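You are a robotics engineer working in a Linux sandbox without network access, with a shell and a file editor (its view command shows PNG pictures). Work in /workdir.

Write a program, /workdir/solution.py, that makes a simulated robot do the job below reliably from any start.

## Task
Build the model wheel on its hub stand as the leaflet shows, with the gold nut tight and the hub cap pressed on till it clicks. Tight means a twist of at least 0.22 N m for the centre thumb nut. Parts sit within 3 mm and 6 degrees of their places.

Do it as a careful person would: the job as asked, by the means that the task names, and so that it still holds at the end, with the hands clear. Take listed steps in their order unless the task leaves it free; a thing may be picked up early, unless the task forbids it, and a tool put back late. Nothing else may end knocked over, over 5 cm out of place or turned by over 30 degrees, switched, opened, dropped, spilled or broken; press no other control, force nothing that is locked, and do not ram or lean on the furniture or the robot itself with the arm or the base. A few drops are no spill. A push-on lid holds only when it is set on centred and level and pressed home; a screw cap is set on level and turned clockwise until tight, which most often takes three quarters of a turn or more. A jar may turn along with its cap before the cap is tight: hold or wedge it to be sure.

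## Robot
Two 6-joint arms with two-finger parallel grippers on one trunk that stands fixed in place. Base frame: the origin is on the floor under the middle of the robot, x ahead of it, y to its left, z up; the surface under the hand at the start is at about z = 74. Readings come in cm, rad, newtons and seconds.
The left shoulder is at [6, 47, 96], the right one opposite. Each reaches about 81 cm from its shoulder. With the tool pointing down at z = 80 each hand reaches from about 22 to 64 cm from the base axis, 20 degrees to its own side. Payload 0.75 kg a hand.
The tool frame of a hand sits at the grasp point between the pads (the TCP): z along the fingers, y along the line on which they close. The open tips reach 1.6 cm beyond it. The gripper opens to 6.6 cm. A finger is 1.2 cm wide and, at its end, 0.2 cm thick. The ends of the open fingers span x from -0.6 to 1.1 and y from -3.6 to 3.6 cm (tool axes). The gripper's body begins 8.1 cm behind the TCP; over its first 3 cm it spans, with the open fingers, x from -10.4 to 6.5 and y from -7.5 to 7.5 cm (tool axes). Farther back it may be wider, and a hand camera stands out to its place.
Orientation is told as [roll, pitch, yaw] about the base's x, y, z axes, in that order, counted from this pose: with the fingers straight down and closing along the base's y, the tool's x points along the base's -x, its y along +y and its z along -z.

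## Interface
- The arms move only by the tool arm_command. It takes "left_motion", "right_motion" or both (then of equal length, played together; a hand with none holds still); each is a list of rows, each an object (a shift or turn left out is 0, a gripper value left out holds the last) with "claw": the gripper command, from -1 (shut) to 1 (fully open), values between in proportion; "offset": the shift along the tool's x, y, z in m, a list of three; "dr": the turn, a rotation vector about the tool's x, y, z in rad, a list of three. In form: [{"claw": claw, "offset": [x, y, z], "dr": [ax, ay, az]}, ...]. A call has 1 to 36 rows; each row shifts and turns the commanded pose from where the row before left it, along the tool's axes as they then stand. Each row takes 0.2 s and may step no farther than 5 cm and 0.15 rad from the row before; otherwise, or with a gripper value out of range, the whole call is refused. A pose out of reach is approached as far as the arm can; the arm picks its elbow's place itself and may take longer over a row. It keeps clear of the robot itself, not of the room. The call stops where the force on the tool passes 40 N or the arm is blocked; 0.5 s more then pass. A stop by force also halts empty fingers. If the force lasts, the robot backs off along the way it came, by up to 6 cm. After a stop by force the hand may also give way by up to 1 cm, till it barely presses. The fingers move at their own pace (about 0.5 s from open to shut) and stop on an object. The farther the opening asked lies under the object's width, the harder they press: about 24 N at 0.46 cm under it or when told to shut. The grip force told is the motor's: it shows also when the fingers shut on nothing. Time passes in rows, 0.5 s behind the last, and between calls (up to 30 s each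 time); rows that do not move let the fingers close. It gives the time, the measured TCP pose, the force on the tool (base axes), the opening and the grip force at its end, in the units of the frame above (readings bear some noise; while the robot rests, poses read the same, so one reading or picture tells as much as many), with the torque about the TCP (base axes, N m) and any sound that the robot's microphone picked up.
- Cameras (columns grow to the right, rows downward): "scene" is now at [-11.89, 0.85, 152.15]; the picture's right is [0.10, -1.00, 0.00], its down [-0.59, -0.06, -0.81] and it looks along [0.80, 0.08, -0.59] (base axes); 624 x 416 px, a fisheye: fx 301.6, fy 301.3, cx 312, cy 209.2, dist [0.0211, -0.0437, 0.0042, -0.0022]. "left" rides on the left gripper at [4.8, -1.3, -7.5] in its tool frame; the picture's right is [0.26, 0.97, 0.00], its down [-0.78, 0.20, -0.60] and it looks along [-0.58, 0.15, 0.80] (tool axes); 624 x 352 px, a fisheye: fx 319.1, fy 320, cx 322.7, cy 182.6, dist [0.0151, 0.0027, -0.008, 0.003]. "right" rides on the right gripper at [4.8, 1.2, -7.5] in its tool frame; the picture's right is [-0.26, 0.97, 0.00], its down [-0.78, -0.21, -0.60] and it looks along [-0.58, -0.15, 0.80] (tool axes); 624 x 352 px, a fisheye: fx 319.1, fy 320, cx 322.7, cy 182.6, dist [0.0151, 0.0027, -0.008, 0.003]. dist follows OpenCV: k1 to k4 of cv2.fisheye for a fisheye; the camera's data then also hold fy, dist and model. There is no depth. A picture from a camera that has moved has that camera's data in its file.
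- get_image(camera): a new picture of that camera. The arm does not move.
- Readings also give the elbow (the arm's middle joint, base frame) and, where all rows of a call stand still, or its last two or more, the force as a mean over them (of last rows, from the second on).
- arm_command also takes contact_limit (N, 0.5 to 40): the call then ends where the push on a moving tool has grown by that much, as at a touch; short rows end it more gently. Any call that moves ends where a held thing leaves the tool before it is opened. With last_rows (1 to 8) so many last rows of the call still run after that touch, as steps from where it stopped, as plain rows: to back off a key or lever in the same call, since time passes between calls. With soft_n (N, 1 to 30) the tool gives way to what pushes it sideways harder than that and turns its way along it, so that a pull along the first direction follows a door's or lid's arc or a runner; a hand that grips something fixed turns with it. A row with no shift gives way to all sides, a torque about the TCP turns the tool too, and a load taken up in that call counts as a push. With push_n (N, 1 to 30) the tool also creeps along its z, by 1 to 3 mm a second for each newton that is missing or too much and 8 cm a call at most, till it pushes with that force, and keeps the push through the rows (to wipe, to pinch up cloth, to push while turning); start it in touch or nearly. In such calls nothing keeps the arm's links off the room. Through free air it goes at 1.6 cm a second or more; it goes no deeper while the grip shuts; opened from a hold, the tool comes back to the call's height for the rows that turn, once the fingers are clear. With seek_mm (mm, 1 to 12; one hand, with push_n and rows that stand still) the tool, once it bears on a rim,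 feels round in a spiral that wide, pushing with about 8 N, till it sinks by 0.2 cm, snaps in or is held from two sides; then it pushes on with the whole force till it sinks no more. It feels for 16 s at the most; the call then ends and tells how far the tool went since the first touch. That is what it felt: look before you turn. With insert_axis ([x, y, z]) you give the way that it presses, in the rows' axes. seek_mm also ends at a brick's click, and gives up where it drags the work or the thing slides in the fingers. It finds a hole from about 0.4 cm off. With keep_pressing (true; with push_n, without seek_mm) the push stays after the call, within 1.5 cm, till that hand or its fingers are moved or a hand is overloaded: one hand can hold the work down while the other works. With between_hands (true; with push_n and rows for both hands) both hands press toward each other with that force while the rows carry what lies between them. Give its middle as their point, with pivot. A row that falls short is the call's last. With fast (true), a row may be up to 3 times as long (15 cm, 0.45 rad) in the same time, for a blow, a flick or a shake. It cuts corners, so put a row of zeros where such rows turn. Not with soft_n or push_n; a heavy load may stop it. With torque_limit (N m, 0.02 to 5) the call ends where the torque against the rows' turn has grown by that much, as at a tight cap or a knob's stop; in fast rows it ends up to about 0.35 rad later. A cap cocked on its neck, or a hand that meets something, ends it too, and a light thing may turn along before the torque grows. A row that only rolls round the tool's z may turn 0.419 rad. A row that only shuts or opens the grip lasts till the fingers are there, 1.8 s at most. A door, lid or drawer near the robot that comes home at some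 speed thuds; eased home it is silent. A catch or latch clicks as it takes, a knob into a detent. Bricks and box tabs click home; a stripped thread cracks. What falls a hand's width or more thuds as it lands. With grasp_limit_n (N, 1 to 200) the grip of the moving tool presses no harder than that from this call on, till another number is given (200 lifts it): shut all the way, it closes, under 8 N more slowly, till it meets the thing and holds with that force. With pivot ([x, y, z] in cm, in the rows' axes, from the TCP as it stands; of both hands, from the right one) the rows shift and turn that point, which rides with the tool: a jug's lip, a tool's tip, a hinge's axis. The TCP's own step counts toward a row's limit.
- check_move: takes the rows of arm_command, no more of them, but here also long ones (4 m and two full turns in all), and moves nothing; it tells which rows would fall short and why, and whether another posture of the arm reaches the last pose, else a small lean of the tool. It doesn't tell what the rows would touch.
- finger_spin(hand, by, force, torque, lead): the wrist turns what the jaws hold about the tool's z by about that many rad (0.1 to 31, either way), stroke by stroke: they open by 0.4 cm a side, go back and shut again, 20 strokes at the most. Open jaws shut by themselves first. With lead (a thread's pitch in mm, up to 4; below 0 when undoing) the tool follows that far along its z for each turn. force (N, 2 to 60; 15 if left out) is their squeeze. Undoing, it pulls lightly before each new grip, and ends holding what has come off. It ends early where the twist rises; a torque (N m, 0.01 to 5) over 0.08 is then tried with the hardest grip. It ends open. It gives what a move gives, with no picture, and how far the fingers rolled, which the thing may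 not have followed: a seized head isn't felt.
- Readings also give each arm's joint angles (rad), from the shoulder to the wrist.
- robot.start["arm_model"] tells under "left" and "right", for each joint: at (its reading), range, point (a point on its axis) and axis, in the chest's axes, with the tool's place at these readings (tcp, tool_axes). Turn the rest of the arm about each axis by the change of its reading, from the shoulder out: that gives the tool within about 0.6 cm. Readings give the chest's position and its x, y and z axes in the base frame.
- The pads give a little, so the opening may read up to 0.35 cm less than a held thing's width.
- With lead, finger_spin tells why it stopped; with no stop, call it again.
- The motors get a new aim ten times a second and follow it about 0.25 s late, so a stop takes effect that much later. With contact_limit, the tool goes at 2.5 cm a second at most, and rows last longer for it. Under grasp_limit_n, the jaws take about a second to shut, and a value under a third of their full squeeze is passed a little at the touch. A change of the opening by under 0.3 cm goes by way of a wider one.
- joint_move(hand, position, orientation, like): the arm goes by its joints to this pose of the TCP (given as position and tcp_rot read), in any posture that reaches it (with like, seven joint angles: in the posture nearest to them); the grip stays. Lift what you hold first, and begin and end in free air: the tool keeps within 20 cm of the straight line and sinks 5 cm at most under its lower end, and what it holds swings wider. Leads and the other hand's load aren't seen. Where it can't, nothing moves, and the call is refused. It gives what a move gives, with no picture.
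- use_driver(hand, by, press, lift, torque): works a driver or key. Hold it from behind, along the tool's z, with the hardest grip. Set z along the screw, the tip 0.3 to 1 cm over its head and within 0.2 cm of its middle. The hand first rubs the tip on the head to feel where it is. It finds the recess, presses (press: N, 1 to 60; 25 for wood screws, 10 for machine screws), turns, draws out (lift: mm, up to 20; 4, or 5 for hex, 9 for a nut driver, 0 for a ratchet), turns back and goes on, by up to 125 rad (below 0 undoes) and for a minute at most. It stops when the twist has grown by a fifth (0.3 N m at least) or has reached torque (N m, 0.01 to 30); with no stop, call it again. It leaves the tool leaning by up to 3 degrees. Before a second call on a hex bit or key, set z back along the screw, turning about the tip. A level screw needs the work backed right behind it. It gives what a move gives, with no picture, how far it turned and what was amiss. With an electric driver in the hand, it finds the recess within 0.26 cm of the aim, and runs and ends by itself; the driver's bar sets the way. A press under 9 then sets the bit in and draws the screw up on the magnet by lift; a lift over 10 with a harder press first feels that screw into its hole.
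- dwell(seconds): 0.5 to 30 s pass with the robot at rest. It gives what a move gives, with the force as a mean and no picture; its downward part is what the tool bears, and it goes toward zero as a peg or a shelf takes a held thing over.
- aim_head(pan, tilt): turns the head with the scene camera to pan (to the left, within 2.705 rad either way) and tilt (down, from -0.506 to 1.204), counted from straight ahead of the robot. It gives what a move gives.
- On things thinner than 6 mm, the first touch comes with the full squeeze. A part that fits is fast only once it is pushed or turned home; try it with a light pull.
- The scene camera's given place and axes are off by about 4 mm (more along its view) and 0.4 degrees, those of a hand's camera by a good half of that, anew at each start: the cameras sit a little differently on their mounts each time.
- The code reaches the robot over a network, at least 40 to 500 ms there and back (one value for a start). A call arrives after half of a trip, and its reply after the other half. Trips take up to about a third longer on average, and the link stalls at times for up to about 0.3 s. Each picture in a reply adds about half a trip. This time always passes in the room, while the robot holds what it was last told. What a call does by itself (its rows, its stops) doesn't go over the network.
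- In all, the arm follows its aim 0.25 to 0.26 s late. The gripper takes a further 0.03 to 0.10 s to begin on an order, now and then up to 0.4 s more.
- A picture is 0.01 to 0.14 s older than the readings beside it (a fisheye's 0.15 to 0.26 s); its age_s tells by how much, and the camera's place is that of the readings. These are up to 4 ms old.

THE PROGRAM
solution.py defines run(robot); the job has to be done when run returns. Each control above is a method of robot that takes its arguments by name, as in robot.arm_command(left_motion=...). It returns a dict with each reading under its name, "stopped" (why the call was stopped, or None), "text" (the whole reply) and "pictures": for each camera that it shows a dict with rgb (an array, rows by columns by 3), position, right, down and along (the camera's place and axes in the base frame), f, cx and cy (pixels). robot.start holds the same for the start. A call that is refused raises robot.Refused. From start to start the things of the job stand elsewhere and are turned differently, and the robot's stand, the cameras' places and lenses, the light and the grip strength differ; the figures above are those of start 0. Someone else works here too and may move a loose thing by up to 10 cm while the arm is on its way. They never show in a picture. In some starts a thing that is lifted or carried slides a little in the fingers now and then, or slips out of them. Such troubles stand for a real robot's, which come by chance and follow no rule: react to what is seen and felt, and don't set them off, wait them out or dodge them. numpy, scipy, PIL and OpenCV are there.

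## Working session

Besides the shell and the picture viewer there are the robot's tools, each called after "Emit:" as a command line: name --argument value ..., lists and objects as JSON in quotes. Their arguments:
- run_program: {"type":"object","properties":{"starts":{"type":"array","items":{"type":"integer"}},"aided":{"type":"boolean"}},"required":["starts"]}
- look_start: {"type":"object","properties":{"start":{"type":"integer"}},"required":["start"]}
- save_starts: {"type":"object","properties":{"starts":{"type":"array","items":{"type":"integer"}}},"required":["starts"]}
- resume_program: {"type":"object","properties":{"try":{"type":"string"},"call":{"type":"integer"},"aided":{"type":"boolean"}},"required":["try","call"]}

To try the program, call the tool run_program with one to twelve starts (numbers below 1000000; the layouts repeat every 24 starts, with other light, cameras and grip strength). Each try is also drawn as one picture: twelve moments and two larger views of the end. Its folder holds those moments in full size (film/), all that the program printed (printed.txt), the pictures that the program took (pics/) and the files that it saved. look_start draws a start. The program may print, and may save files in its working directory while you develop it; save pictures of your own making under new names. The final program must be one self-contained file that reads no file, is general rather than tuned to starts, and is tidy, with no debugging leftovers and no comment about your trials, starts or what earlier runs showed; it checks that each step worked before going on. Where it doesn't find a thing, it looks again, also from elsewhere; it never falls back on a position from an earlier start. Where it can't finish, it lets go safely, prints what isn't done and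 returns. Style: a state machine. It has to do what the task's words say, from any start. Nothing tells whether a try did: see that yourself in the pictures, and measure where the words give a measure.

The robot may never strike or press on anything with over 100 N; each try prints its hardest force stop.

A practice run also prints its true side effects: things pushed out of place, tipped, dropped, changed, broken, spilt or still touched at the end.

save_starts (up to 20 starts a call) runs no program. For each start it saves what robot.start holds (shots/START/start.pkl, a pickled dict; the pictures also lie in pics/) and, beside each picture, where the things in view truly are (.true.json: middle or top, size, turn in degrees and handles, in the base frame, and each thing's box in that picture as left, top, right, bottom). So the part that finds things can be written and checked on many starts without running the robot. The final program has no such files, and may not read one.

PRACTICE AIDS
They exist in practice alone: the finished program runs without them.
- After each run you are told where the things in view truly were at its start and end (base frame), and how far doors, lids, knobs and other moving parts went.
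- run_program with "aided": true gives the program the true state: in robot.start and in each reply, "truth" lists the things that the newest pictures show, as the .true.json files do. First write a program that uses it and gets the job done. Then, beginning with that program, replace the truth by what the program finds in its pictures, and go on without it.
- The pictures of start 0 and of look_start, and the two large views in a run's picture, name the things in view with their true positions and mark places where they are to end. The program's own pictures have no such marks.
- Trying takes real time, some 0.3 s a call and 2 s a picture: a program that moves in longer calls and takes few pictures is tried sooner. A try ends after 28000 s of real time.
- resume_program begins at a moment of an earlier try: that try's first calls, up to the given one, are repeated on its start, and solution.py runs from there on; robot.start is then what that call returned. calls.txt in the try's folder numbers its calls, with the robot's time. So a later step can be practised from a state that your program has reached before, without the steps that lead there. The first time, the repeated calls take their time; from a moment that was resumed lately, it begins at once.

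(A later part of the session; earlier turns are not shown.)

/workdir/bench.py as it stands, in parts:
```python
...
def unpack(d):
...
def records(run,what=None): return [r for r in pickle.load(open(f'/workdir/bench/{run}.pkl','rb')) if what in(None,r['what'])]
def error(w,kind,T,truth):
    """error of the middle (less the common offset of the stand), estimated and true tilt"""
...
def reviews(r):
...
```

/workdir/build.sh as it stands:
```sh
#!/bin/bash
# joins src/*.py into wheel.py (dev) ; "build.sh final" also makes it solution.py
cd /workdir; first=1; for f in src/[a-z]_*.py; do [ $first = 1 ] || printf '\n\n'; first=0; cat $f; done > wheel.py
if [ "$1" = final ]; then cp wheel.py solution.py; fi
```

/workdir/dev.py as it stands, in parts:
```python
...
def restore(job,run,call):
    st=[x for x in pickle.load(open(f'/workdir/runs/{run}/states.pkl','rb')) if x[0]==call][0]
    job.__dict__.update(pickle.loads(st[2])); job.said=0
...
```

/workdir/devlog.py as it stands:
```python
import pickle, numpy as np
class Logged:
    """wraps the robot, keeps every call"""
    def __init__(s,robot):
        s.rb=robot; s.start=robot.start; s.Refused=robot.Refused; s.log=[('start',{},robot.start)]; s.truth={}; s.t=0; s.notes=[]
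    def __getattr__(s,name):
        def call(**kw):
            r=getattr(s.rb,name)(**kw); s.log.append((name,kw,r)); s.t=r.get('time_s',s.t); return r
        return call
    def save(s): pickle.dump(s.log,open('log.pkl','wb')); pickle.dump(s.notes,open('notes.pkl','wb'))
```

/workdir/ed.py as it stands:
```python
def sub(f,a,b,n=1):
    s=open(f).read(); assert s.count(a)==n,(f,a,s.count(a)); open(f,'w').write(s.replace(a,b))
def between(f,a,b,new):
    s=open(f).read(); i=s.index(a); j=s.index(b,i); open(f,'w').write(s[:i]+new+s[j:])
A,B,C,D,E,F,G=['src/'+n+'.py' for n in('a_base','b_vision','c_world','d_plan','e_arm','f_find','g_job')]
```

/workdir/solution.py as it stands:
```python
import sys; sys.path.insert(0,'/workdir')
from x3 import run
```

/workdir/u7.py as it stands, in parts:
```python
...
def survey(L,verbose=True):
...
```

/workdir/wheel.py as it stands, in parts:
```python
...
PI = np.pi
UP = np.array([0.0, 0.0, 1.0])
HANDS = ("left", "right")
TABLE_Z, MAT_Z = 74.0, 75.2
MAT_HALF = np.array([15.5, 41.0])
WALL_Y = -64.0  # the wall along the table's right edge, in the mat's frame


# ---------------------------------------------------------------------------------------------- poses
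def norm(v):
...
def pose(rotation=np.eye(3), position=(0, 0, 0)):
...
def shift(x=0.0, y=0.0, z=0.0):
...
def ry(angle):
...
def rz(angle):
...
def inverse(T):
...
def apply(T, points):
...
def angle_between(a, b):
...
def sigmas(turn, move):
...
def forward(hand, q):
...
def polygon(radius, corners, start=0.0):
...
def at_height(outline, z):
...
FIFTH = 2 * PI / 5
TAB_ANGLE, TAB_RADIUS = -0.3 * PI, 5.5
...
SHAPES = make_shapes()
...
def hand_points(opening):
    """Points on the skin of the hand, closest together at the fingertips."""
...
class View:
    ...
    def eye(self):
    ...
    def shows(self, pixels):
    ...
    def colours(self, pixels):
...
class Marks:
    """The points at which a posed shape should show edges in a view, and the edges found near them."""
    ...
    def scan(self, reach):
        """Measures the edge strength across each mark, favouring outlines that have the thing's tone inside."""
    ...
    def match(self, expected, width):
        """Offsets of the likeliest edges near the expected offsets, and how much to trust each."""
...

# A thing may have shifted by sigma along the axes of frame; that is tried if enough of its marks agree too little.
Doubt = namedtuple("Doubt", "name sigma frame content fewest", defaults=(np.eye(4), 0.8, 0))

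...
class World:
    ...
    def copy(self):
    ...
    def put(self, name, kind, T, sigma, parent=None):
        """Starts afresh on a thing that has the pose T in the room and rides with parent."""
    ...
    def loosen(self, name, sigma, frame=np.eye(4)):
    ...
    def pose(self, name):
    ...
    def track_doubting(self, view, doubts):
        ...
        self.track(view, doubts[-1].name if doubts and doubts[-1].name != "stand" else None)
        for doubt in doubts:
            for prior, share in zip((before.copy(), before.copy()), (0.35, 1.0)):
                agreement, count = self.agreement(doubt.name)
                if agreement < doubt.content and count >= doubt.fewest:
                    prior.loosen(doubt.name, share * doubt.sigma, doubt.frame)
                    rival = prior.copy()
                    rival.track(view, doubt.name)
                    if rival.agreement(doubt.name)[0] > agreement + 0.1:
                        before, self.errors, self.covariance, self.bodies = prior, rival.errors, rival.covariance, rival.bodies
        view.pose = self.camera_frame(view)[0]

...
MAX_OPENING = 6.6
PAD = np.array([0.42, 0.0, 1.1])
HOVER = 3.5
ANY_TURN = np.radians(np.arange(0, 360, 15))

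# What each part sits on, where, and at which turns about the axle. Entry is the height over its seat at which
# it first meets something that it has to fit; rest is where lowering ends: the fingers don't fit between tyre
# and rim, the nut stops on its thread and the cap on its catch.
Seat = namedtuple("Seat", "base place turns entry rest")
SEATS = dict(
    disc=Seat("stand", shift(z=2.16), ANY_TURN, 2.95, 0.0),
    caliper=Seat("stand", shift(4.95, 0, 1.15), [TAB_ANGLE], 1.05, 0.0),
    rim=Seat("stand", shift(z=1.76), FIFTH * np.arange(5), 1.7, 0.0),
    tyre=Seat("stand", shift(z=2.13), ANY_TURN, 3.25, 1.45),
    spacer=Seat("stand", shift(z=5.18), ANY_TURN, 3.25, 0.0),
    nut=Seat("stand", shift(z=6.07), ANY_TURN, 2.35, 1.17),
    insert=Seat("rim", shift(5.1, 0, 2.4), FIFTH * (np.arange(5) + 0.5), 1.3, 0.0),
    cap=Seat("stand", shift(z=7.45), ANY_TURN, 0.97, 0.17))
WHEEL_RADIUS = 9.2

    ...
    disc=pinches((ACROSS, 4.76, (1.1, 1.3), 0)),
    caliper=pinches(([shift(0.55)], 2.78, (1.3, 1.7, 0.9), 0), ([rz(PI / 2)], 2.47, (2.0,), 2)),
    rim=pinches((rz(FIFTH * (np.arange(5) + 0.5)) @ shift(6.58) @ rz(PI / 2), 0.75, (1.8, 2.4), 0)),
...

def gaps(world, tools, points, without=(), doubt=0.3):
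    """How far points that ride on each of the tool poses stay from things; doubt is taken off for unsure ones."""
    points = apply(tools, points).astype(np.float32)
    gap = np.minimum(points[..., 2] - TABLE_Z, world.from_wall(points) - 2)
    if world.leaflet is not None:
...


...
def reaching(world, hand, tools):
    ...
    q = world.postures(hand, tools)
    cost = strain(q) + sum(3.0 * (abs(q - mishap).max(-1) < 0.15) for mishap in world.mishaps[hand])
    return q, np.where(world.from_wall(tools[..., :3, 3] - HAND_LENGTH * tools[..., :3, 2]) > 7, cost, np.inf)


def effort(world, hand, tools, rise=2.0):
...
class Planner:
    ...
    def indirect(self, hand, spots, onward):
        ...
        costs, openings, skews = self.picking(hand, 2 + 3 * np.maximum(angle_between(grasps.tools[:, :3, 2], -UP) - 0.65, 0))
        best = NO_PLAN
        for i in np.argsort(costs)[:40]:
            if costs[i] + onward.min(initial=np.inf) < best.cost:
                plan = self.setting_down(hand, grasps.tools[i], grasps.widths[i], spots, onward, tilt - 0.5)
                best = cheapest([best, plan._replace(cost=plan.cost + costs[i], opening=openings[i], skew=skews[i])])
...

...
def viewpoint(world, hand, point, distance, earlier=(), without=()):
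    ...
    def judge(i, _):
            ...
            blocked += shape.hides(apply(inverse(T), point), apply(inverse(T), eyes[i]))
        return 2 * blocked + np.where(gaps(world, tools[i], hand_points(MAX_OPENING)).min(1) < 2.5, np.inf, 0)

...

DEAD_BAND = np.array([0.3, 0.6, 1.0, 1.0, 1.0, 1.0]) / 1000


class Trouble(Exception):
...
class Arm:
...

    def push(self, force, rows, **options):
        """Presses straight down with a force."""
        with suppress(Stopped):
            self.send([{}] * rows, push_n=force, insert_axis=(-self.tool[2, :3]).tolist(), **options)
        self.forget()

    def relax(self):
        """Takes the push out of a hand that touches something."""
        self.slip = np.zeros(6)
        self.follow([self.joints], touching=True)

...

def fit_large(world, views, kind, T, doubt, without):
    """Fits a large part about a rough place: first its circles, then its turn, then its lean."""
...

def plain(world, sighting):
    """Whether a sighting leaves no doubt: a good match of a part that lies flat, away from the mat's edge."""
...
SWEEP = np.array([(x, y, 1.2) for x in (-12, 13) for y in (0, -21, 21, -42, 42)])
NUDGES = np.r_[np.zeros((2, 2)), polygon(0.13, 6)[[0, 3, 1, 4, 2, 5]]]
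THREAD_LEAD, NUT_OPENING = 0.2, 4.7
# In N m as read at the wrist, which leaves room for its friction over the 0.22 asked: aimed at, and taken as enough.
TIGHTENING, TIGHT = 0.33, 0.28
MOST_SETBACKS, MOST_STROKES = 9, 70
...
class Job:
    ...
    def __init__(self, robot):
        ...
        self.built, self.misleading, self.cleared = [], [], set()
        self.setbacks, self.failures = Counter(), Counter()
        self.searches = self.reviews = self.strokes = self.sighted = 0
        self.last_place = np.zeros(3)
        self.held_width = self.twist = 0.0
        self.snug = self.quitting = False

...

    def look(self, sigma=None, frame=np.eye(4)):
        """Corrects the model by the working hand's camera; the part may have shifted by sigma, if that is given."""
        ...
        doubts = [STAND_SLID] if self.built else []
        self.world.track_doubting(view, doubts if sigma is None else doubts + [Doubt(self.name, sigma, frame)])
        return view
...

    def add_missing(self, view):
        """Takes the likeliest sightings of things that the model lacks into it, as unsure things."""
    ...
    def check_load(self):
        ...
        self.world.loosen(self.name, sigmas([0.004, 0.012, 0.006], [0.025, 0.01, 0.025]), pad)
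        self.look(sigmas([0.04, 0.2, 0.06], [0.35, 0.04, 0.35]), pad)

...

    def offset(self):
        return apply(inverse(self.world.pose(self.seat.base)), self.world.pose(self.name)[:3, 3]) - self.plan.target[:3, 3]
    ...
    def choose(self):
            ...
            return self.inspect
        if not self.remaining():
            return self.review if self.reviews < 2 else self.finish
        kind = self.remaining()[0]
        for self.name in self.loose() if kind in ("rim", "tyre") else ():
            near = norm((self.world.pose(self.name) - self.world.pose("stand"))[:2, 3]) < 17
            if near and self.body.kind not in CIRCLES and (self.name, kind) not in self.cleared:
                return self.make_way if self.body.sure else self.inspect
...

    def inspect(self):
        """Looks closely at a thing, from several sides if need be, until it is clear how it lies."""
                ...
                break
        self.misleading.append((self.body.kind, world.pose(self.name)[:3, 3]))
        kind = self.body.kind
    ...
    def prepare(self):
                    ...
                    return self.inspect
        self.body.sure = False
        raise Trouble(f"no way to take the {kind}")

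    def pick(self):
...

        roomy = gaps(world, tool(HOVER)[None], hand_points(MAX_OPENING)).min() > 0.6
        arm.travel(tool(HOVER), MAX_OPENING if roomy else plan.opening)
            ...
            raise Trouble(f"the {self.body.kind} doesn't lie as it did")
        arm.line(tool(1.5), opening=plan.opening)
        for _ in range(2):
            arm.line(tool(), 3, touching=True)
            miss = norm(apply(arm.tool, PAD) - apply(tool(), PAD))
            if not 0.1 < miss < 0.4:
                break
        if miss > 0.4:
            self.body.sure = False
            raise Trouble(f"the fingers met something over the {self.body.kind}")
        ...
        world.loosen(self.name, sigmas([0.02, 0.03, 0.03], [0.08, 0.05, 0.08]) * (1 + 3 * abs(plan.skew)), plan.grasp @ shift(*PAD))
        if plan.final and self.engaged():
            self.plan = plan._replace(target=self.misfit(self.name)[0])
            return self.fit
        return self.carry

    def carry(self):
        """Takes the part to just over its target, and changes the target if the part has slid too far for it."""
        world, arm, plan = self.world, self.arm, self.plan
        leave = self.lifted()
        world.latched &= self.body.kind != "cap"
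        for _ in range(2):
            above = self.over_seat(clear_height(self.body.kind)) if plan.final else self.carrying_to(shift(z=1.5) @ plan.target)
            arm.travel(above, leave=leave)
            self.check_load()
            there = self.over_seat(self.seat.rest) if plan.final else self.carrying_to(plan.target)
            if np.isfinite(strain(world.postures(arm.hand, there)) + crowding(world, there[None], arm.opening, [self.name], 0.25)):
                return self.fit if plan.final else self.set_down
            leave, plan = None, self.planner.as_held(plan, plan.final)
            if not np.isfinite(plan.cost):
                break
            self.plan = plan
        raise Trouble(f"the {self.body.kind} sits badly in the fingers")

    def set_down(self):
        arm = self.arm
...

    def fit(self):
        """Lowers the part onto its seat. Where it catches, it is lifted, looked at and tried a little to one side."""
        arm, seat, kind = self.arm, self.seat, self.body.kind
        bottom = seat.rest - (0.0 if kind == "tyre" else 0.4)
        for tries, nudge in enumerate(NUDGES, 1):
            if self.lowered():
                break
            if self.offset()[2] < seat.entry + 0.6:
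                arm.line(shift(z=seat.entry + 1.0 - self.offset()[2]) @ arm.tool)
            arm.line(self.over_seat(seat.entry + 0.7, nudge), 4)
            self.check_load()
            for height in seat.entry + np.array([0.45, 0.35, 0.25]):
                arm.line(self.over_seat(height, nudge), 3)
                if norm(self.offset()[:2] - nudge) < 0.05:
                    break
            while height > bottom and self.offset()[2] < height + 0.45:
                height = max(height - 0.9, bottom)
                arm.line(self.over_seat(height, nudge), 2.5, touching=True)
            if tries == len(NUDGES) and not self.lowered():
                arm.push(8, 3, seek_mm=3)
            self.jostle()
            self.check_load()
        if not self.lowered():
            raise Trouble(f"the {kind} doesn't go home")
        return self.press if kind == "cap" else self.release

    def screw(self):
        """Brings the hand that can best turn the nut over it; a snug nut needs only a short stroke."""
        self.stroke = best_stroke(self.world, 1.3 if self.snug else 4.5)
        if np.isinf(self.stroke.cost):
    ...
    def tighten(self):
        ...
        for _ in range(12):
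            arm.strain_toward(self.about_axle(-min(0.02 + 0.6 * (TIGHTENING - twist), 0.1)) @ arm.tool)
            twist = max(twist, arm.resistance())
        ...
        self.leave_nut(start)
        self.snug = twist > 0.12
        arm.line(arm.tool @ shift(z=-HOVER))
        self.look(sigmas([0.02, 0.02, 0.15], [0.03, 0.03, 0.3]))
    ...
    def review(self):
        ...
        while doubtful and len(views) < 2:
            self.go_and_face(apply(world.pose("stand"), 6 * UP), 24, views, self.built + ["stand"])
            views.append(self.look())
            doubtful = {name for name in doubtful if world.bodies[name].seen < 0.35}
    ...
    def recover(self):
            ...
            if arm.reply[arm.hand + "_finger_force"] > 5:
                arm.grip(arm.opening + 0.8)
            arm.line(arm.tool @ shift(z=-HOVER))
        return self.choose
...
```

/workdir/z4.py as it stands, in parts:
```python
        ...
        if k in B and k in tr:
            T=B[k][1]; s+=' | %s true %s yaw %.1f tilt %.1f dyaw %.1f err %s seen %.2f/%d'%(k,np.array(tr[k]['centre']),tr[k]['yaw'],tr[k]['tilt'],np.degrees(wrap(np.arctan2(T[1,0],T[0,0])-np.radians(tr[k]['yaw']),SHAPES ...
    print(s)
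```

```bash
cd /workdir; cat > e4.py <<'E'
from ed import *
# deck
sub(A,"""WALL_Y = -64.0  # the wall along the table's right edge, in the mat's frame
""","""WALL_Y = -64.0  # the wall along the table's right edge, in the mat's frame
DECK_X, DECK_Z = 16.0, 83.0  # the front and the top of the robot's own body
""")
sub(D,'''def gaps(world,''','''def from_deck(points):
    return np.hypot(np.maximum(points[..., 0] - DECK_X, 0), np.maximum(points[..., 2] - DECK_Z, 0))


def gaps(world,''')
sub(D,"gap = np.minimum(points[..., 2] - TABLE_Z, world.from_wall(points) - 2)","gap = np.minimum(np.minimum(points[..., 2] - TABLE_Z, from_deck(points) - 1), world.from_wall(points) - 2)")
sub(D,"""for mishap in world.mishaps[hand])
""","""for mishap in world.mishaps[hand])
    low = np.isfinite(cost) & (from_deck(tools[..., :3, 3] - 11 * tools[..., :3, 2]) < 15)
    cost[low] += np.where(from_deck(apply(forward(hand, q[low]), OPEN_HAND)).min(-1) > 1.9, 0, np.inf)
""")
sub(D,"HOVER = 3.5\n","OPEN_HAND = hand_points(MAX_OPENING)\nHOVER = 3.5\n")
sub(D,"gaps(world, tools[i], hand_points(MAX_OPENING))","gaps(world, tools[i], OPEN_HAND)")
sub(G,"gaps(world, tool(HOVER)[None], hand_points(MAX_OPENING))","gaps(world, tool(HOVER)[None], OPEN_HAND)")
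# seats, grasps
between(D,"# between tyre" if False else "# What each part sits on","WHEEL_RADIUS",'''# What each part sits on, where, and at which turns about the axle. Entry is the height over its seat at which
# it first meets something that it has to fit; rest is where lowering ends: the fingers don't fit between tyre
# and rim, the nut stops on its thread and the cap on its catch. Patience is the tries made by sight alone.
Seat = namedtuple("Seat", "base place turns entry rest patience")
SEATS = dict(
    disc=Seat("stand", shift(z=2.16), ANY_TURN, 2.95, 0.0, 1),
    caliper=Seat("stand", shift(4.95, 0, 1.15), [TAB_ANGLE], 1.05, 0.0, 2),
    rim=Seat("stand", shift(z=1.76), FIFTH * np.arange(5), 1.7, 0.0, 4),
    tyre=Seat("stand", shift(z=2.13), ANY_TURN, 3.25, 1.45, 5),
    spacer=Seat("stand", shift(z=5.18), ANY_TURN, 3.25, 0.0, 1),
    nut=Seat("stand", shift(z=6.07), ANY_TURN, 2.35, 1.17, 0),
    insert=Seat("rim", shift(5.1, 0, 2.4), FIFTH * (np.arange(5) + 0.5), 1.3, 0.0, 2),
    cap=Seat("stand", shift(z=7.45), ANY_TURN, 0.97, 0.17, 2))
''')
sub(D,"caliper=pinches(([shift(0.55)], 2.78, (1.3, 1.7, 0.9), 0), ([rz(PI / 2)], 2.47, (2.0,), 2)),",
"caliper=pinches(([shift(0.55)], 2.78, (1.3, 1.7, 0.9), 0), ([shift(0.95)], 2.78, (1.7, 2.0, 1.2), 1.5),\n                    ([rz(PI / 2)], 2.47, (2.0,), 2)),")
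sub(D,"""grasps.widths[i], spots, onward, tilt - 0.5)""","""grasps.widths[i], spots, onward, most_lean)""")
sub(D,"""        best = NO_PLAN
        for i in np.argsort(costs)[:40]:""","""        best, most_lean = NO_PLAN, max(tilt - 0.5, 0.35 if self.kind == "caliper" else 0.7)
        for i in np.argsort(costs)[:40]:""")
# stand's turn
between(F,"def fit_large(","def plain(",'''def tab_brightness(view, T, yaws):
    """For each turn of a stand, how much brighter than its surroundings the top of the caliper's tab looks."""
    grid = np.stack(np.meshgrid([-0.55, -0.1, 0.1, 0.55], np.arange(-1.2, 1.3, 0.15)), -1).reshape(-1, 2)
    inside = np.all(abs(grid) < [0.25, 0.78], 1)
    pixels = view.pixels(apply(T @ rz(yaws + TAB_ANGLE), at_height(grid + [TAB_RADIUS, 0], 2.17)))
    brightness = np.log(view.colours(pixels).sum(-1) + 30)
    return (brightness[:, inside].mean(1) - brightness[:, ~inside].mean(1)) * view.shows(pixels).all(1)


def fit_large(world, views, kind, T, doubt, without):
    """Fits a large part about a rough place: first its circles, then its turn, then its lean."""
    shape, others = SHAPES[kind], world.solids(["mat", *without])
    T = shift(*T[:2, 3], MAT_Z if world.over_mat(T[:3, 3]) > -shape.radius / 2 else TABLE_Z)
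    level = sigmas([0.003, 0.003, 0.0], [doubt, doubt, 0.02])
    best = refine(world, views, kind, T, level, without, True)
    if kind == "stand":
        yaws = np.arange(0, 2 * PI, 0.01)
        scores = sum(tab_brightness(view, refine(world, [view], kind, best.pose, level, without).pose, yaws) for view in views)
        return refine(world, views, kind, best.pose @ rz(yaws[scores.argmax()]), level / 3, without, True)
    if shape.period:
        def turn_score(turned):
            marks = [Marks(view, shape, turned, others) for view in views]
            return sum(np.sum((m.scan(5).match(np.zeros(len(m)), 3.0)[1] - 0.3)[abs(m.gain[:, 2]) > 0.15 * norm(m.gain[:, 3:])])
                       for m in marks if len(m))

        turns = sorted(best.pose @ rz(np.arange(0, shape.period, PI / 45)), key=turn_score)[-3:]
        options = [refine(world, views, kind, T, sigmas([0.003, 0.003, 0.04], [0.15, 0.15, 0.02]), without, True) for T in turns]
        best = max(options, key=lambda sighting: turn_score(sighting.pose))
    leaning = refine(world, views, kind, best.pose, sigmas([0.6 / shape.radius] * 2 + [0.02], [doubt, doubt, 0.5]), without)
    return leaning if leaning.score > best.score + 0.06 else best


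''')
# pivoting
sub(C,'''# A thing may have shifted by sigma along the axes of frame; that is tried if enough of its marks agree too little.
Doubt = namedtuple("Doubt", "name sigma frame content fewest", defaults=(np.eye(4), 0.8, 0))''',
'''# A thing may have shifted by sigma along the axes of frame, or have swung by one of the pivots about its y axis.
# That is tried if at least the fewest of its marks are shown and their agreement is under content.
Doubt = namedtuple("Doubt", "name sigma frame pivots content fewest", defaults=(np.eye(4), (), 0.8, 0))''')
between(C,"        for doubt in doubts:","                    rival = prior.copy()",'''        for doubt in doubts:
            start = before
            for share, pivot in [(0.35, 0.0), (1.0, 0.0)] + [(0.5, pivot) for pivot in doubt.pivots]:
                agreement, count = self.agreement(doubt.name)
                if agreement < (0.5 if pivot else doubt.content) and count >= doubt.fewest:
                    prior = start.copy()
                    body = prior.bodies[doubt.name]
                    body.local = body.local @ doubt.frame @ ry(pivot) @ inverse(doubt.frame)
                    prior.loosen(doubt.name, share * doubt.sigma, doubt.frame)
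''')
sub(G,"def look(self, sigma=None, frame=np.eye(4)):","def look(self, sigma=None, frame=np.eye(4), pivots=()):")
sub(G,"[Doubt(self.name, sigma, frame)]","[Doubt(self.name, sigma, frame, pivots)]")
sub(G,"self.look(sigmas([0.04, 0.2, 0.06], [0.35, 0.04, 0.35]), pad)","self.look(sigmas([0.04, 0.2, 0.06], [0.35, 0.04, 0.35]), pad, PIVOTS)")
sub(G,"NUDGES = np.r_[np.zeros((2, 2)), polygon(0.13, 6)[[0, 3, 1, 4, 2, 5]]]\n","NUDGES = np.r_[np.zeros((2, 2)), polygon(0.13, 4)[[0, 2, 1, 3]]]\nPIVOTS = np.radians([14, -14, 26, -26, 38, -38, 52, -52])\n")
sub(G,"TIGHTENING, TIGHT = 0.33, 0.28","TIGHTENING, TIGHT = 0.305, 0.28")
sub(G,"min(0.02 + 0.6 * (TIGHTENING - twist), 0.1)","min(0.035 + 0.6 * (TIGHTENING - twist), 0.1)")
sub(G,"self.searches = self.reviews = self.strokes = self.sighted = 0","self.searches = self.reviews = self.strokes = self.sighted = self.tries = 0")
sub(G,"self.snug = self.quitting = False","self.snug = self.shaken = self.quitting = False")
sub(G,'''    def offset(self):''','''    def target_reachable(self):
        tool = self.over_seat(self.seat.rest) if self.plan.final else self.carrying_to(self.plan.target)
        return np.isfinite(reaching(self.world, self.arm.hand, tool[None])[1]
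                           + crowding(self.world, tool[None], self.arm.opening, [self.name], 0.25))[0]

    def offset(self):''')
sub(G,'''        if not self.remaining():
            return self.review if self.reviews < 2 else self.finish
        kind = self.remaining()[0]
''','''        if self.shaken:
            return self.survey
        if not self.remaining():
            return self.review if self.reviews < 2 else self.finish
        kind = self.remaining()[0]
        if kind == "rim" and len(self.loose()) < len(self.remaining()) and self.searches < len(HEAD_AIMS) + len(SWEEP):
            return self.search
''')
sub(G,'[:2, 3]) < 17\n','[:2, 3]) < 21\n')
between(G,"    def inspect(self):","        self.misleading.append",'''    def survey(self):
        """Looks at the whole wheel, which tightening or a caught part may have turned."""
        world, self.shaken = self.world, False
        world.loosen("stand", sigmas([0.0, 0.0, 0.04], [0.15, 0.15, 0.0]))
        if "rim" in self.built:
            world.loosen("rim", sigmas([0.0, 0.0, 0.025], 0.0))
        self.face_wheel([])
        self.look()
        return self.choose

    def inspect(self):
        """Looks closely at a thing, from several sides if need be, until it is clear how it lies."""
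        world, views, sightings = self.world, [], []
        for enough in (GOOD_MATCH, GOOD_MATCH, FAIR_MATCH):
            self.face_part(views)
            views.append(self.look(sigmas(0.08, 0.5) if views else None))
            sightings.append(recognise(world, views[-2:], self.name))
            sighting = max(sightings[1:] or sightings, key=lambda s: s.score)
            if sighting.score > enough and (len(views) > 1 or plain(world, sighting) and sighting.kind not in ("stand", "cap")):
                turn = 0.012 if sighting.kind == "stand" else 0.04
                sigma = sigmas([0.003, 0.003, turn], [0.25, 0.25, 0.02]) if sighting.flat else sigmas(0.04, 0.2)
                world.put(self.name, sighting.kind, sighting.pose, sigma, self.body.parent).sure = True
                world.track(views[-1], self.name)
                return self.choose
            if len(views) > 1 and max(s.score for s in sightings) < 0.25:
                break
''')
sub(G,'''    def add_missing(self''','''    def face_wheel(self, earlier):
        self.go_and_face(apply(self.world.pose("stand"), 5 * UP), 24, earlier, self.built + ["stand"])

    def add_missing(self''')
sub(G,'''            self.go_and_face(apply(world.pose("stand"), 6 * UP), 24, views, self.built + ["stand"])
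''','''            self.face_wheel(views)
''')
between(G,"        arm.line(tool(1.5), opening=plan.opening)","            self.body.sure = False\n            raise Trouble(f\"the fingers met",'''        arm.line(tool(1.5), opening=plan.opening)
        for back in (0.6, 0.0, 0.0):
            arm.line(tool(back), 3)
            miss = apply(inverse(tool()) @ arm.tool, PAD) - PAD
            if norm(miss) < 0.17 or miss[2] < -back - 0.6:
                break
        if miss[2] < -0.45 or norm(miss) > 0.7:
''')
sub(G,'''        if plan.final and self.engaged():
            self.plan = plan._replace(target=self.misfit(self.name)[0])
            return self.fit
''','''        self.tries = 0
        if plan.final and self.engaged():
            self.plan = plan._replace(target=self.misfit(self.name)[0])
            return self.fit
''')
between(G,"    def carry(self):","    def set_down(self):",'''    def carry(self):
        """Takes the part to just over its target, and changes the target if the part has slid too far for it."""
        leave = self.lifted()
        self.world.latched &= self.body.kind != "cap"
        for _ in range(3):
            plan = self.plan if self.target_reachable() else self.planner.as_held(self.plan, self.plan.final)
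            if not np.isfinite(plan.cost):
                break
            self.plan = plan
            above = self.over_seat(clear_height(self.body.kind)) if plan.final else self.carrying_to(shift(z=1.5) @ plan.target)
            self.arm.travel(above, leave=leave)
            self.check_load()
            if self.target_reachable():
                return self.fit if plan.final else self.set_down
            leave = None
        raise Trouble(f"the {self.body.kind} sits badly in the fingers")

''')
between(G,"    def fit(self):","    def screw(self):",'''    def fit(self):
        """Lowers the part onto its seat. Where it catches, it feels for the way in or is tried a little to one side."""
        arm, seat, kind = self.arm, self.seat, self.body.kind
        if not self.lowered():
            if self.tries == len(NUDGES):
                self.shaken = True
                raise Trouble(f"the {kind} doesn't go home")
            nudge, bottom = NUDGES[self.tries], seat.rest - (0.0 if kind == "tyre" else 0.4)
            self.tries += 1
            if self.offset()[2] < seat.entry + 0.6:
                arm.line(shift(z=seat.entry + 1.0 - self.offset()[2]) @ arm.tool)
            arm.line(self.over_seat(seat.entry + 0.7, nudge), 4)
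            self.check_load()
            for height in seat.entry + np.array([0.45, 0.35, 0.25]):
                arm.line(self.over_seat(height, nudge), 3)
                if norm(self.offset()[:2] - nudge) < 0.05:
                    break
            while height > bottom and self.offset()[2] < height + 0.45:
                height = max(height - 0.9, bottom)
                arm.line(self.over_seat(height, nudge), 2.5, touching=True)
            if self.tries > seat.patience and not self.lowered():
                arm.push(8, 3, seek_mm=3)
            self.jostle()
            self.check_load()
        if self.lowered():
            return self.press if kind == "cap" else self.release
        return self.fit if self.target_reachable() else self.carry

''')
sub(G,'''        self.snug = twist > 0.12
''','''        self.snug, self.shaken = twist > 0.12, True
''')
sub(G,'''                arm.grip(arm.opening + 0.8)
            arm.line(arm.tool @ shift(z=-HOVER))''','''                arm.grip(arm.opening + 0.8)
            arm.line(shift(z=1.5) @ arm.tool @ shift(z=-2.5))''')
between(E,"    def push(self","    def relax(",'''    def push(self, force, rows, **options):
        """Presses straight down with a force, and eases off."""
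        with suppress(Stopped):
            self.send([{}] * rows, push_n=force, insert_axis=(-self.tool[2, :3]).tolist(), **options)
        left = self.reply[self.hand + "_force"][2] - 3
        if left > 3:
            self.strain_toward(shift(z=min(left / STIFFNESS, 1.2)) @ self.tool)
        self.forget()

''')
sub(E,"DEAD_BAND = np.array([0.3, 0.6, 1.0, 1.0, 1.0, 1.0]) / 1000\n","DEAD_BAND = np.array([0.3, 0.6, 1.0, 1.0, 1.0, 1.0]) / 1000\nSTIFFNESS = 16.0  # about how many N the hand presses down for each cm of command\n")
sub(E,"left = self.reply","excess = self.reply"); sub(E,"if left > 3","if excess > 3"); sub(E,"min(left / ","min(excess / ")
E
python e4.py && ./build.sh && cat > z9.py <<'E'
from z6 import *
# stand turn
for r in recs('01*'):
    if r['name']!='stand' or len(r['views'])<2: continue
    w=unpack(r['world']); V=reviews(r); s=recognise(w,V,'stand'); y0=np.degrees(np.arctan2(s.pose[1,0],s.pose[0,0]))+90
    w.put('stand','stand',s.pose,sigmas([0.003,0.003,0.012],[0.25,0.25,0.02]),'mat').sure=True; w.track(V[-1],'stand'); T=w.pose('stand')
    print(r['run'][-2:],'%.2f %.1f %.1f'%(s.score,y0,np.degrees(np.arctan2(T[1,0],T[0,0]))+90),end=' | ')
print()
for run,ids in(('012_start43',(149,152,158,190)),('012_start36',(35,38,44)),('012_start40',(130,133,139))):
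    for r in records(run,'look'):
        if r['i'] in ids:
            w=unpack(r['world']); v=w.view(r['hand'],r['picture']); t=time.process_time()
            w.track_doubting(v,([STAND_SLID] if r['built'] else [])+[Doubt(r['name'],r['doubt'],r['frame'],PIVOTS)]); b=w.bodies[r['name']]
            print(run,r['i'],'seen %.2f'%b.seen,error(w,b.kind,w.pose(r['name']),r['truth']),'%.1f'%(time.process_time()-t))
for run,n in(('012_start39','caliper 5'),('012_start43','nut 13')):
    for call,name,blob in pickle.load(open(f'runs/{run}/states.pkl','rb')):
        d=pickle.loads(blob)
        if name!='prepare' or d['name']!=n or sum(d['setbacks'].values())>5: continue
        w=d['world']; w.mishaps={h:[] for h in HANDS}
        for b in w.bodies.values(): b.shape=SHAPES[b.kind]
        if w.bodies[n].parent!='mat' or angle_between(w.pose(n)[:3,2],UP)<0.3: continue
        for lee in (0,0.15):
            P=Planner(w,n,SEATS[w.bodies[n].kind].turns,lee); p=P.best()
            if np.isfinite(p.cost): break
        print(run,call,lee,p.cost,p.hand,p.final,p.skew,[int(np.isfinite(P.picking(h,0)[0]).sum()) for h in HANDS], p.grasp is not None and (apply(p.grasp,PAD),np.degrees(angle_between(p.target[:3,2],UP))))
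E
python z9.py
```

```text
t0 0.80 0.4 0.1 | 10 0.82 -0.1 -0.2 | 11 0.78 0.4 0.7 | t6 0.79 0.4 0.2 | t8 0.75 -0.1 -0.1 | t9 0.79 -0.1 -0.1 | 36 0.81 -0.1 -0.2 | 37 0.81 -0.1 -0.1 | 38 0.80 -0.1 -0.2 | 39 0.74 -0.1 -0.1 | 40 0.77 -0.7 -0.5 | 41 0.77 0.4 0.4 | 42 0.79 -0.1 -0.2 | 43 0.82 -0.1 -0.1 | 44 0.79 0.4 0.1 | 45 0.76 1.0 0.9 | 46 0.79 -0.1 0.0 | 47 0.78 -0.1 -0.1 | 
012_start43 149 seen 0.66 (array([-0.15,  0.06,  0.27]), np.float64(30.70299160487827), 32) 0.7
012_start43 152 seen 0.68 (array([-0.24,  0.14,  0.26]), np.float64(31.542888734086183), 33) 0.6
012_start43 158 seen 0.68 (array([-0.15,  0.08,  0.17]), np.float64(30.73354860808348), 31) 0.7
012_start43 190 seen 0.56 (array([-0.13, -0.  ,  0.05]), np.float64(30.762189813043552), 28) 0.6
012_start36 35 seen 0.53 (array([-0.06,  0.02,  0.07]), np.float64(13.482321784853703), 14) 0.4
012_start36 38 seen 0.50 (array([-0.17,  0.14,  0.11]), np.float64(14.681029127193503), 16) 1.1
012_start36 44 seen 0.52 (array([-0.08,  0.04,  0.07]), np.float64(14.59651586287322), 15) 0.4
012_start40 130 seen 0.65 (array([-0.04,  0.06,  0.06]), np.float64(21.717847355783103), 21) 0.5
012_start40 133 seen 0.61 (array([-0.09,  0.08,  0.16]), np.float64(22.941582088890748), 23) 0.4
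012_start40 139 seen 0.62 (array([-0.03,  0.1 ,  0.14]), np.float64(22.278171593002558), 22) 0.5
012_start39 37 0 5.465573797986481 left True 0.35 [15, 0] (array([0.95, 0.  , 2.  ]), np.float64(0.0))
012_start39 41 0 5.465188170414547 left True 0.35 [16, 0] (array([0.95, 0.  , 2.  ]), np.float64(0.0))
012_start39 45 0 11.564845693616181 left False 0.6 [1, 0] (array([0.95, 0.  , 2.  ]), np.float64(0.0))
012_start39 49 0 5.709529227690883 left True 0.35 [8, 0] (array([0.95, 0.  , 2.  ]), np.float64(0.0))
012_start39 53 0 5.572962624218947 left True 0.35 [8, 0] (array([0.95, 0.  , 2.  ]), np.float64(0.0))
012_start39 57 0 5.393625627433486 left True 0.35 [16, 0] (array([0.95, 0.  , 1.7 ]), np.float64(0.0))
012_start39 66 0 5.702817481113 left True 0.35 [7, 0] (array([0.95, 0.  , 2.  ]), np.float64(0.0))
012_start43 222 0 6.1992935264052855 right False 0.0 [0, 3] (array([0.  , 0.  , 0.85]), np.float64(15.933798438225898))
012_start43 226 0 6.497230086344553 right False 0.0 [0, 6] (array([0.  , 0.  , 0.85]), np.float64(15.933798438225898))
012_start43 230 0 6.465509646707274 right False 0.0 [0, 6] (array([0.  , 0.  , 0.85]), np.float64(15.933798438225898))
012_start43 234 0 6.134102564083544 right False 0.0 [0, 3] (array([0.  , 0.  , 0.85]), np.float64(15.933798438225898))
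012_start43 238 0 6.245374677979806 right False 0.0 [0, 3] (array([0.  , 0.  , 0.85]), np.float64(15.933798438225898))
```

```bash
cd /workdir && ls && cat build.sh && cat dev.py && cat solution.py && wc -l src/*.py wheel.py
```

```text
__pycache__
b1.py
b2.py
b3.py
b4.py
b4.sh
b4_010_start6.pkl
b4_010_start8.pkl
b5.py
bench
bench.py
build.sh
d1.py
dev.py
devlog.py
dry.py
dry.txt
dv.py
e1.py
e2.py
e3.py
e4.py
ed.py
fingercam.pkl
fit1.pkl
fit2.pkl
fits.pkl
fr.pkl
geo.py
lg.sh
lib.py
mask.pkl
mont.py
o1.txt
o2.txt
pics
probe.pkl
replay.py
runs
shots
solution.py
src
src_010b
src_012
st.py
start0
t1.py
t10.py
t11.py
t12.py
t13.py
t2.py
t3.py
t4.py
t5.py
t6.py
t7.py
t8.py
t9.py
u1.py
u10.py
u11.py
u2.py
u3.py
u4.py
u5.py
u6.py
u7.py
u8.py
u9.py
v
vis.py
w1.py
w10.py
w11.py
w2.py
w3.py
w4.py
w5.pkl
w5.py
w6.py
w7.py
w8.py
w9.py
wheel.py
wheel010.py
wheel012.py
wheel_new.py
x1.py
x2.py
x3.py
y1.py
y2.py
y3.py
y4.py
z1.py
z2.py
z3.py
z4.py
z5.py
z6.py
z7.py
z8.py
z8.sh
z9.py
#!/bin/bash
# joins src/*.py into wheel.py (dev) ; "build.sh final" also makes it solution.py
cd /workdir; first=1; for f in src/[a-z]_*.py; do [ $first = 1 ] || printf '\n\n'; first=0; cat $f; done > wheel.py
if [ "$1" = final ]; then cp wheel.py solution.py; fi
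# dev wrapper: logs everything, compares with truth when aided
from dv import *
from devlog import Logged
import wheel, traceback, builtins
CAP=1150
STD=('left_','right_','time_s','chest','head','left joints','right joints','taken','stops so far')
class Dev(Job):
    def __init__(s,rb):
        super().__init__(rb); s.truth=[]; s.f=open('dev.txt','w'); s.said=0
    def p(s,*a): print('%d %.0f'%(len(s.robot.log)-1,s.robot.t),*a,file=s.f,flush=True)
    def extras(s):
        for i in range(s.said,len(s.robot.log)):
            for l in s.robot.log[i][2].get('text','').split('\n'):
                if i and l.strip() and not l.startswith(STD): print('   #%d'%i,l[:170],file=s.f,flush=True)
        s.said=len(s.robot.log)
    def terr(s,name):
        w=s.world
        if name not in w.bodies: return ''
        b=w.bodies[name]; m=w.middle(name); T=w.pose(name); out='%s %s seen %.2f shown %d tilt %.0f'%(b.kind,m,b.seen,b.shown,np.degrees(angle_between(T[:3,2],UP)))
        c=[t for t in s.truth if KIND.get(t['name'])==b.kind]
        if c:
            t=min(c,key=lambda t:norm(np.array(t['centre'])-m)); per=b.shape.period
            out+='/%.0f err %s'%(t['tilt'],m-t['centre'])+(' dyaw %.0f'%np.degrees(wrap(np.arctan2(T[1,0],T[0,0])-np.radians(t['yaw']),per)) if per else '')
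        return out
    def picture(s,c):
        v=super().picture(c); s.truth=s.robot.log[-1][2].get('truth') or []; s.pend=(len(s.robot.log)-1,c,v); return v
    def note(s):
        i,c,v=s.pend; w=s.world
        s.robot.notes.append((i,c,v.pose,v.white,b'',w.tool(c) if c in HANDS else None,w.openings.get(c),{n:(b.kind,w.pose(n),b.seen,b.shown) for n,b in w.bodies.items()}))
    def look(s,*a):
        v=super().look(*a); s.note(); s.extras(); x=''
        if s.name in s.world.bodies and s.body.kind in SEATS and s.seat.base in s.world.bodies:
            _,o,an=s.misfit(s.name)
            if norm(o[:2])<1.5: x=' off %s %.0f w %.2f wheel %.2f/%d'%(o,np.degrees(an),s.arm.opening,*s.world.agreement('stand'))
        s.p('    look',s.terr(s.name)+x); return v
    def add_missing(s,v):
        old=set(s.world.bodies); super().add_missing(v); s.note()
        for n in set(s.world.bodies)-old:
            if len(old)>2: s.p('    new',s.terr(n))
    def advance(s,state):
        if state.__name__ in('prepare','screw','fit','search','review') :
            d={k:v for k,v in s.__dict__.items() if k not in('f','robot','pend','planner')}
            for a in s.arms.values(): a.robot=None
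            sh={n:b.shape for n,b in s.world.bodies.items()}
            for b in s.world.bodies.values(): b.shape=None
            s.robot.states.append((len(s.robot.log)-1,state.__name__,pickle.dumps(d)))
            for n,b in s.world.bodies.items(): b.shape=sh[n]
            for a in s.arms.values(): a.robot=s.robot
        t=time.process_time(); nxt=super().advance(state); s.extras(); n=state.__name__; x=''
        if n in('prepare','make_way') and nxt==s.pick:
            P=s.plan; T=s.world.pose(s.name)@P.grasp; x='%s cost %.1f final %d open %.1f skew %.2f tilt %.0f pitch %.0f'%(P.hand,P.cost,P.final,P.opening,P.skew,np.degrees(angle_between(T[:3,2],-UP)),np.degrees(angle_between(P.grasp[:3,2],-UP)))
        if n=='inspect': x=s.terr(s.name)
        if n in('take_nut','turn_nut','tighten'): x='w %.2f h %.2f turn %.2f'%(s.arm.opening,s.height,s.hand_turn())
        if n=='screw' and nxt==s.take_nut: x='%s pitch %.0f %.2f..%.2f'%(s.stroke.hand,np.degrees(angle_between(s.stroke.grasp[:3,2],-UP)),s.stroke.first,s.stroke.last)
        if n=='accept': x=s.terr(s.name)+' | '+s.terr('stand')
        if n=='pick': x='w %.2f'%s.arm.opening
        if n not in('choose',): s.p(n,s.name,x,'cpu %.1f'%(time.process_time()-t))
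        return nxt
def restore(job,run,call):
    st=[x for x in pickle.load(open(f'/workdir/runs/{run}/states.pkl','rb')) if x[0]==call][0]
    job.__dict__.update(pickle.loads(st[2])); job.said=0
    for a in job.arms.values(): a.robot=job.robot
    for b in job.world.bodies.values(): b.shape=SHAPES[b.kind]
    if st[1] in('fit','screw'): job.planner=Planner(job.world,job.name,job.open_turns())
    return getattr(job,st[1])
def run(robot,resume=None):
    rb=Logged(robot); rb.states=[]
    if resume: rb.start=load(resume[0])[0][2]
    job=Dev(rb)
    wheel.print=lambda *a: (job.p('!!',*a),builtins.print(*a) if a[0].startswith(('Not','The')) else None)
    rec=wheel.recognise
    def recognise(w,views,name):
        x=rec(w,views,name); job.p('    rec',x.kind,'%.2f'%x.score,'flat' if x.flat else 'tilt %.0f'%np.degrees(angle_between(x.pose[:3,2],UP))); return x
    wheel.recognise=recognise
    res=Arm.resistance
    def resistance(a):
        r=res(a); job.p('    twist %.3f turn %.3f w %.2f'%(r,job.hand_turn(),a.opening)); return r
    Arm.resistance=resistance
    try:
        state=restore(job,*resume) if resume else job.search
        while state:
            state=job.advance(state)
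            if state and (rb.t>CAP or sum(job.setbacks.values())>14): job.p('!! capped'); print('capped'); break
    except Exception as e: job.p(traceback.format_exc()); print('failed',repr(e))
    finally: Arm.resistance=res; wheel.recognise=rec; rb.save(); pickle.dump(rb.states,open('states.pkl','wb'))
import sys; sys.path.insert(0,'/workdir')
from x3 import run
   358 src/a_base.py
   243 src/b_vision.py
   270 src/c_world.py
   286 src/d_plan.py
   170 src/e_arm.py
   287 src/f_find.py
   626 src/g_job.py
  2252 wheel.py
  4492 total
```

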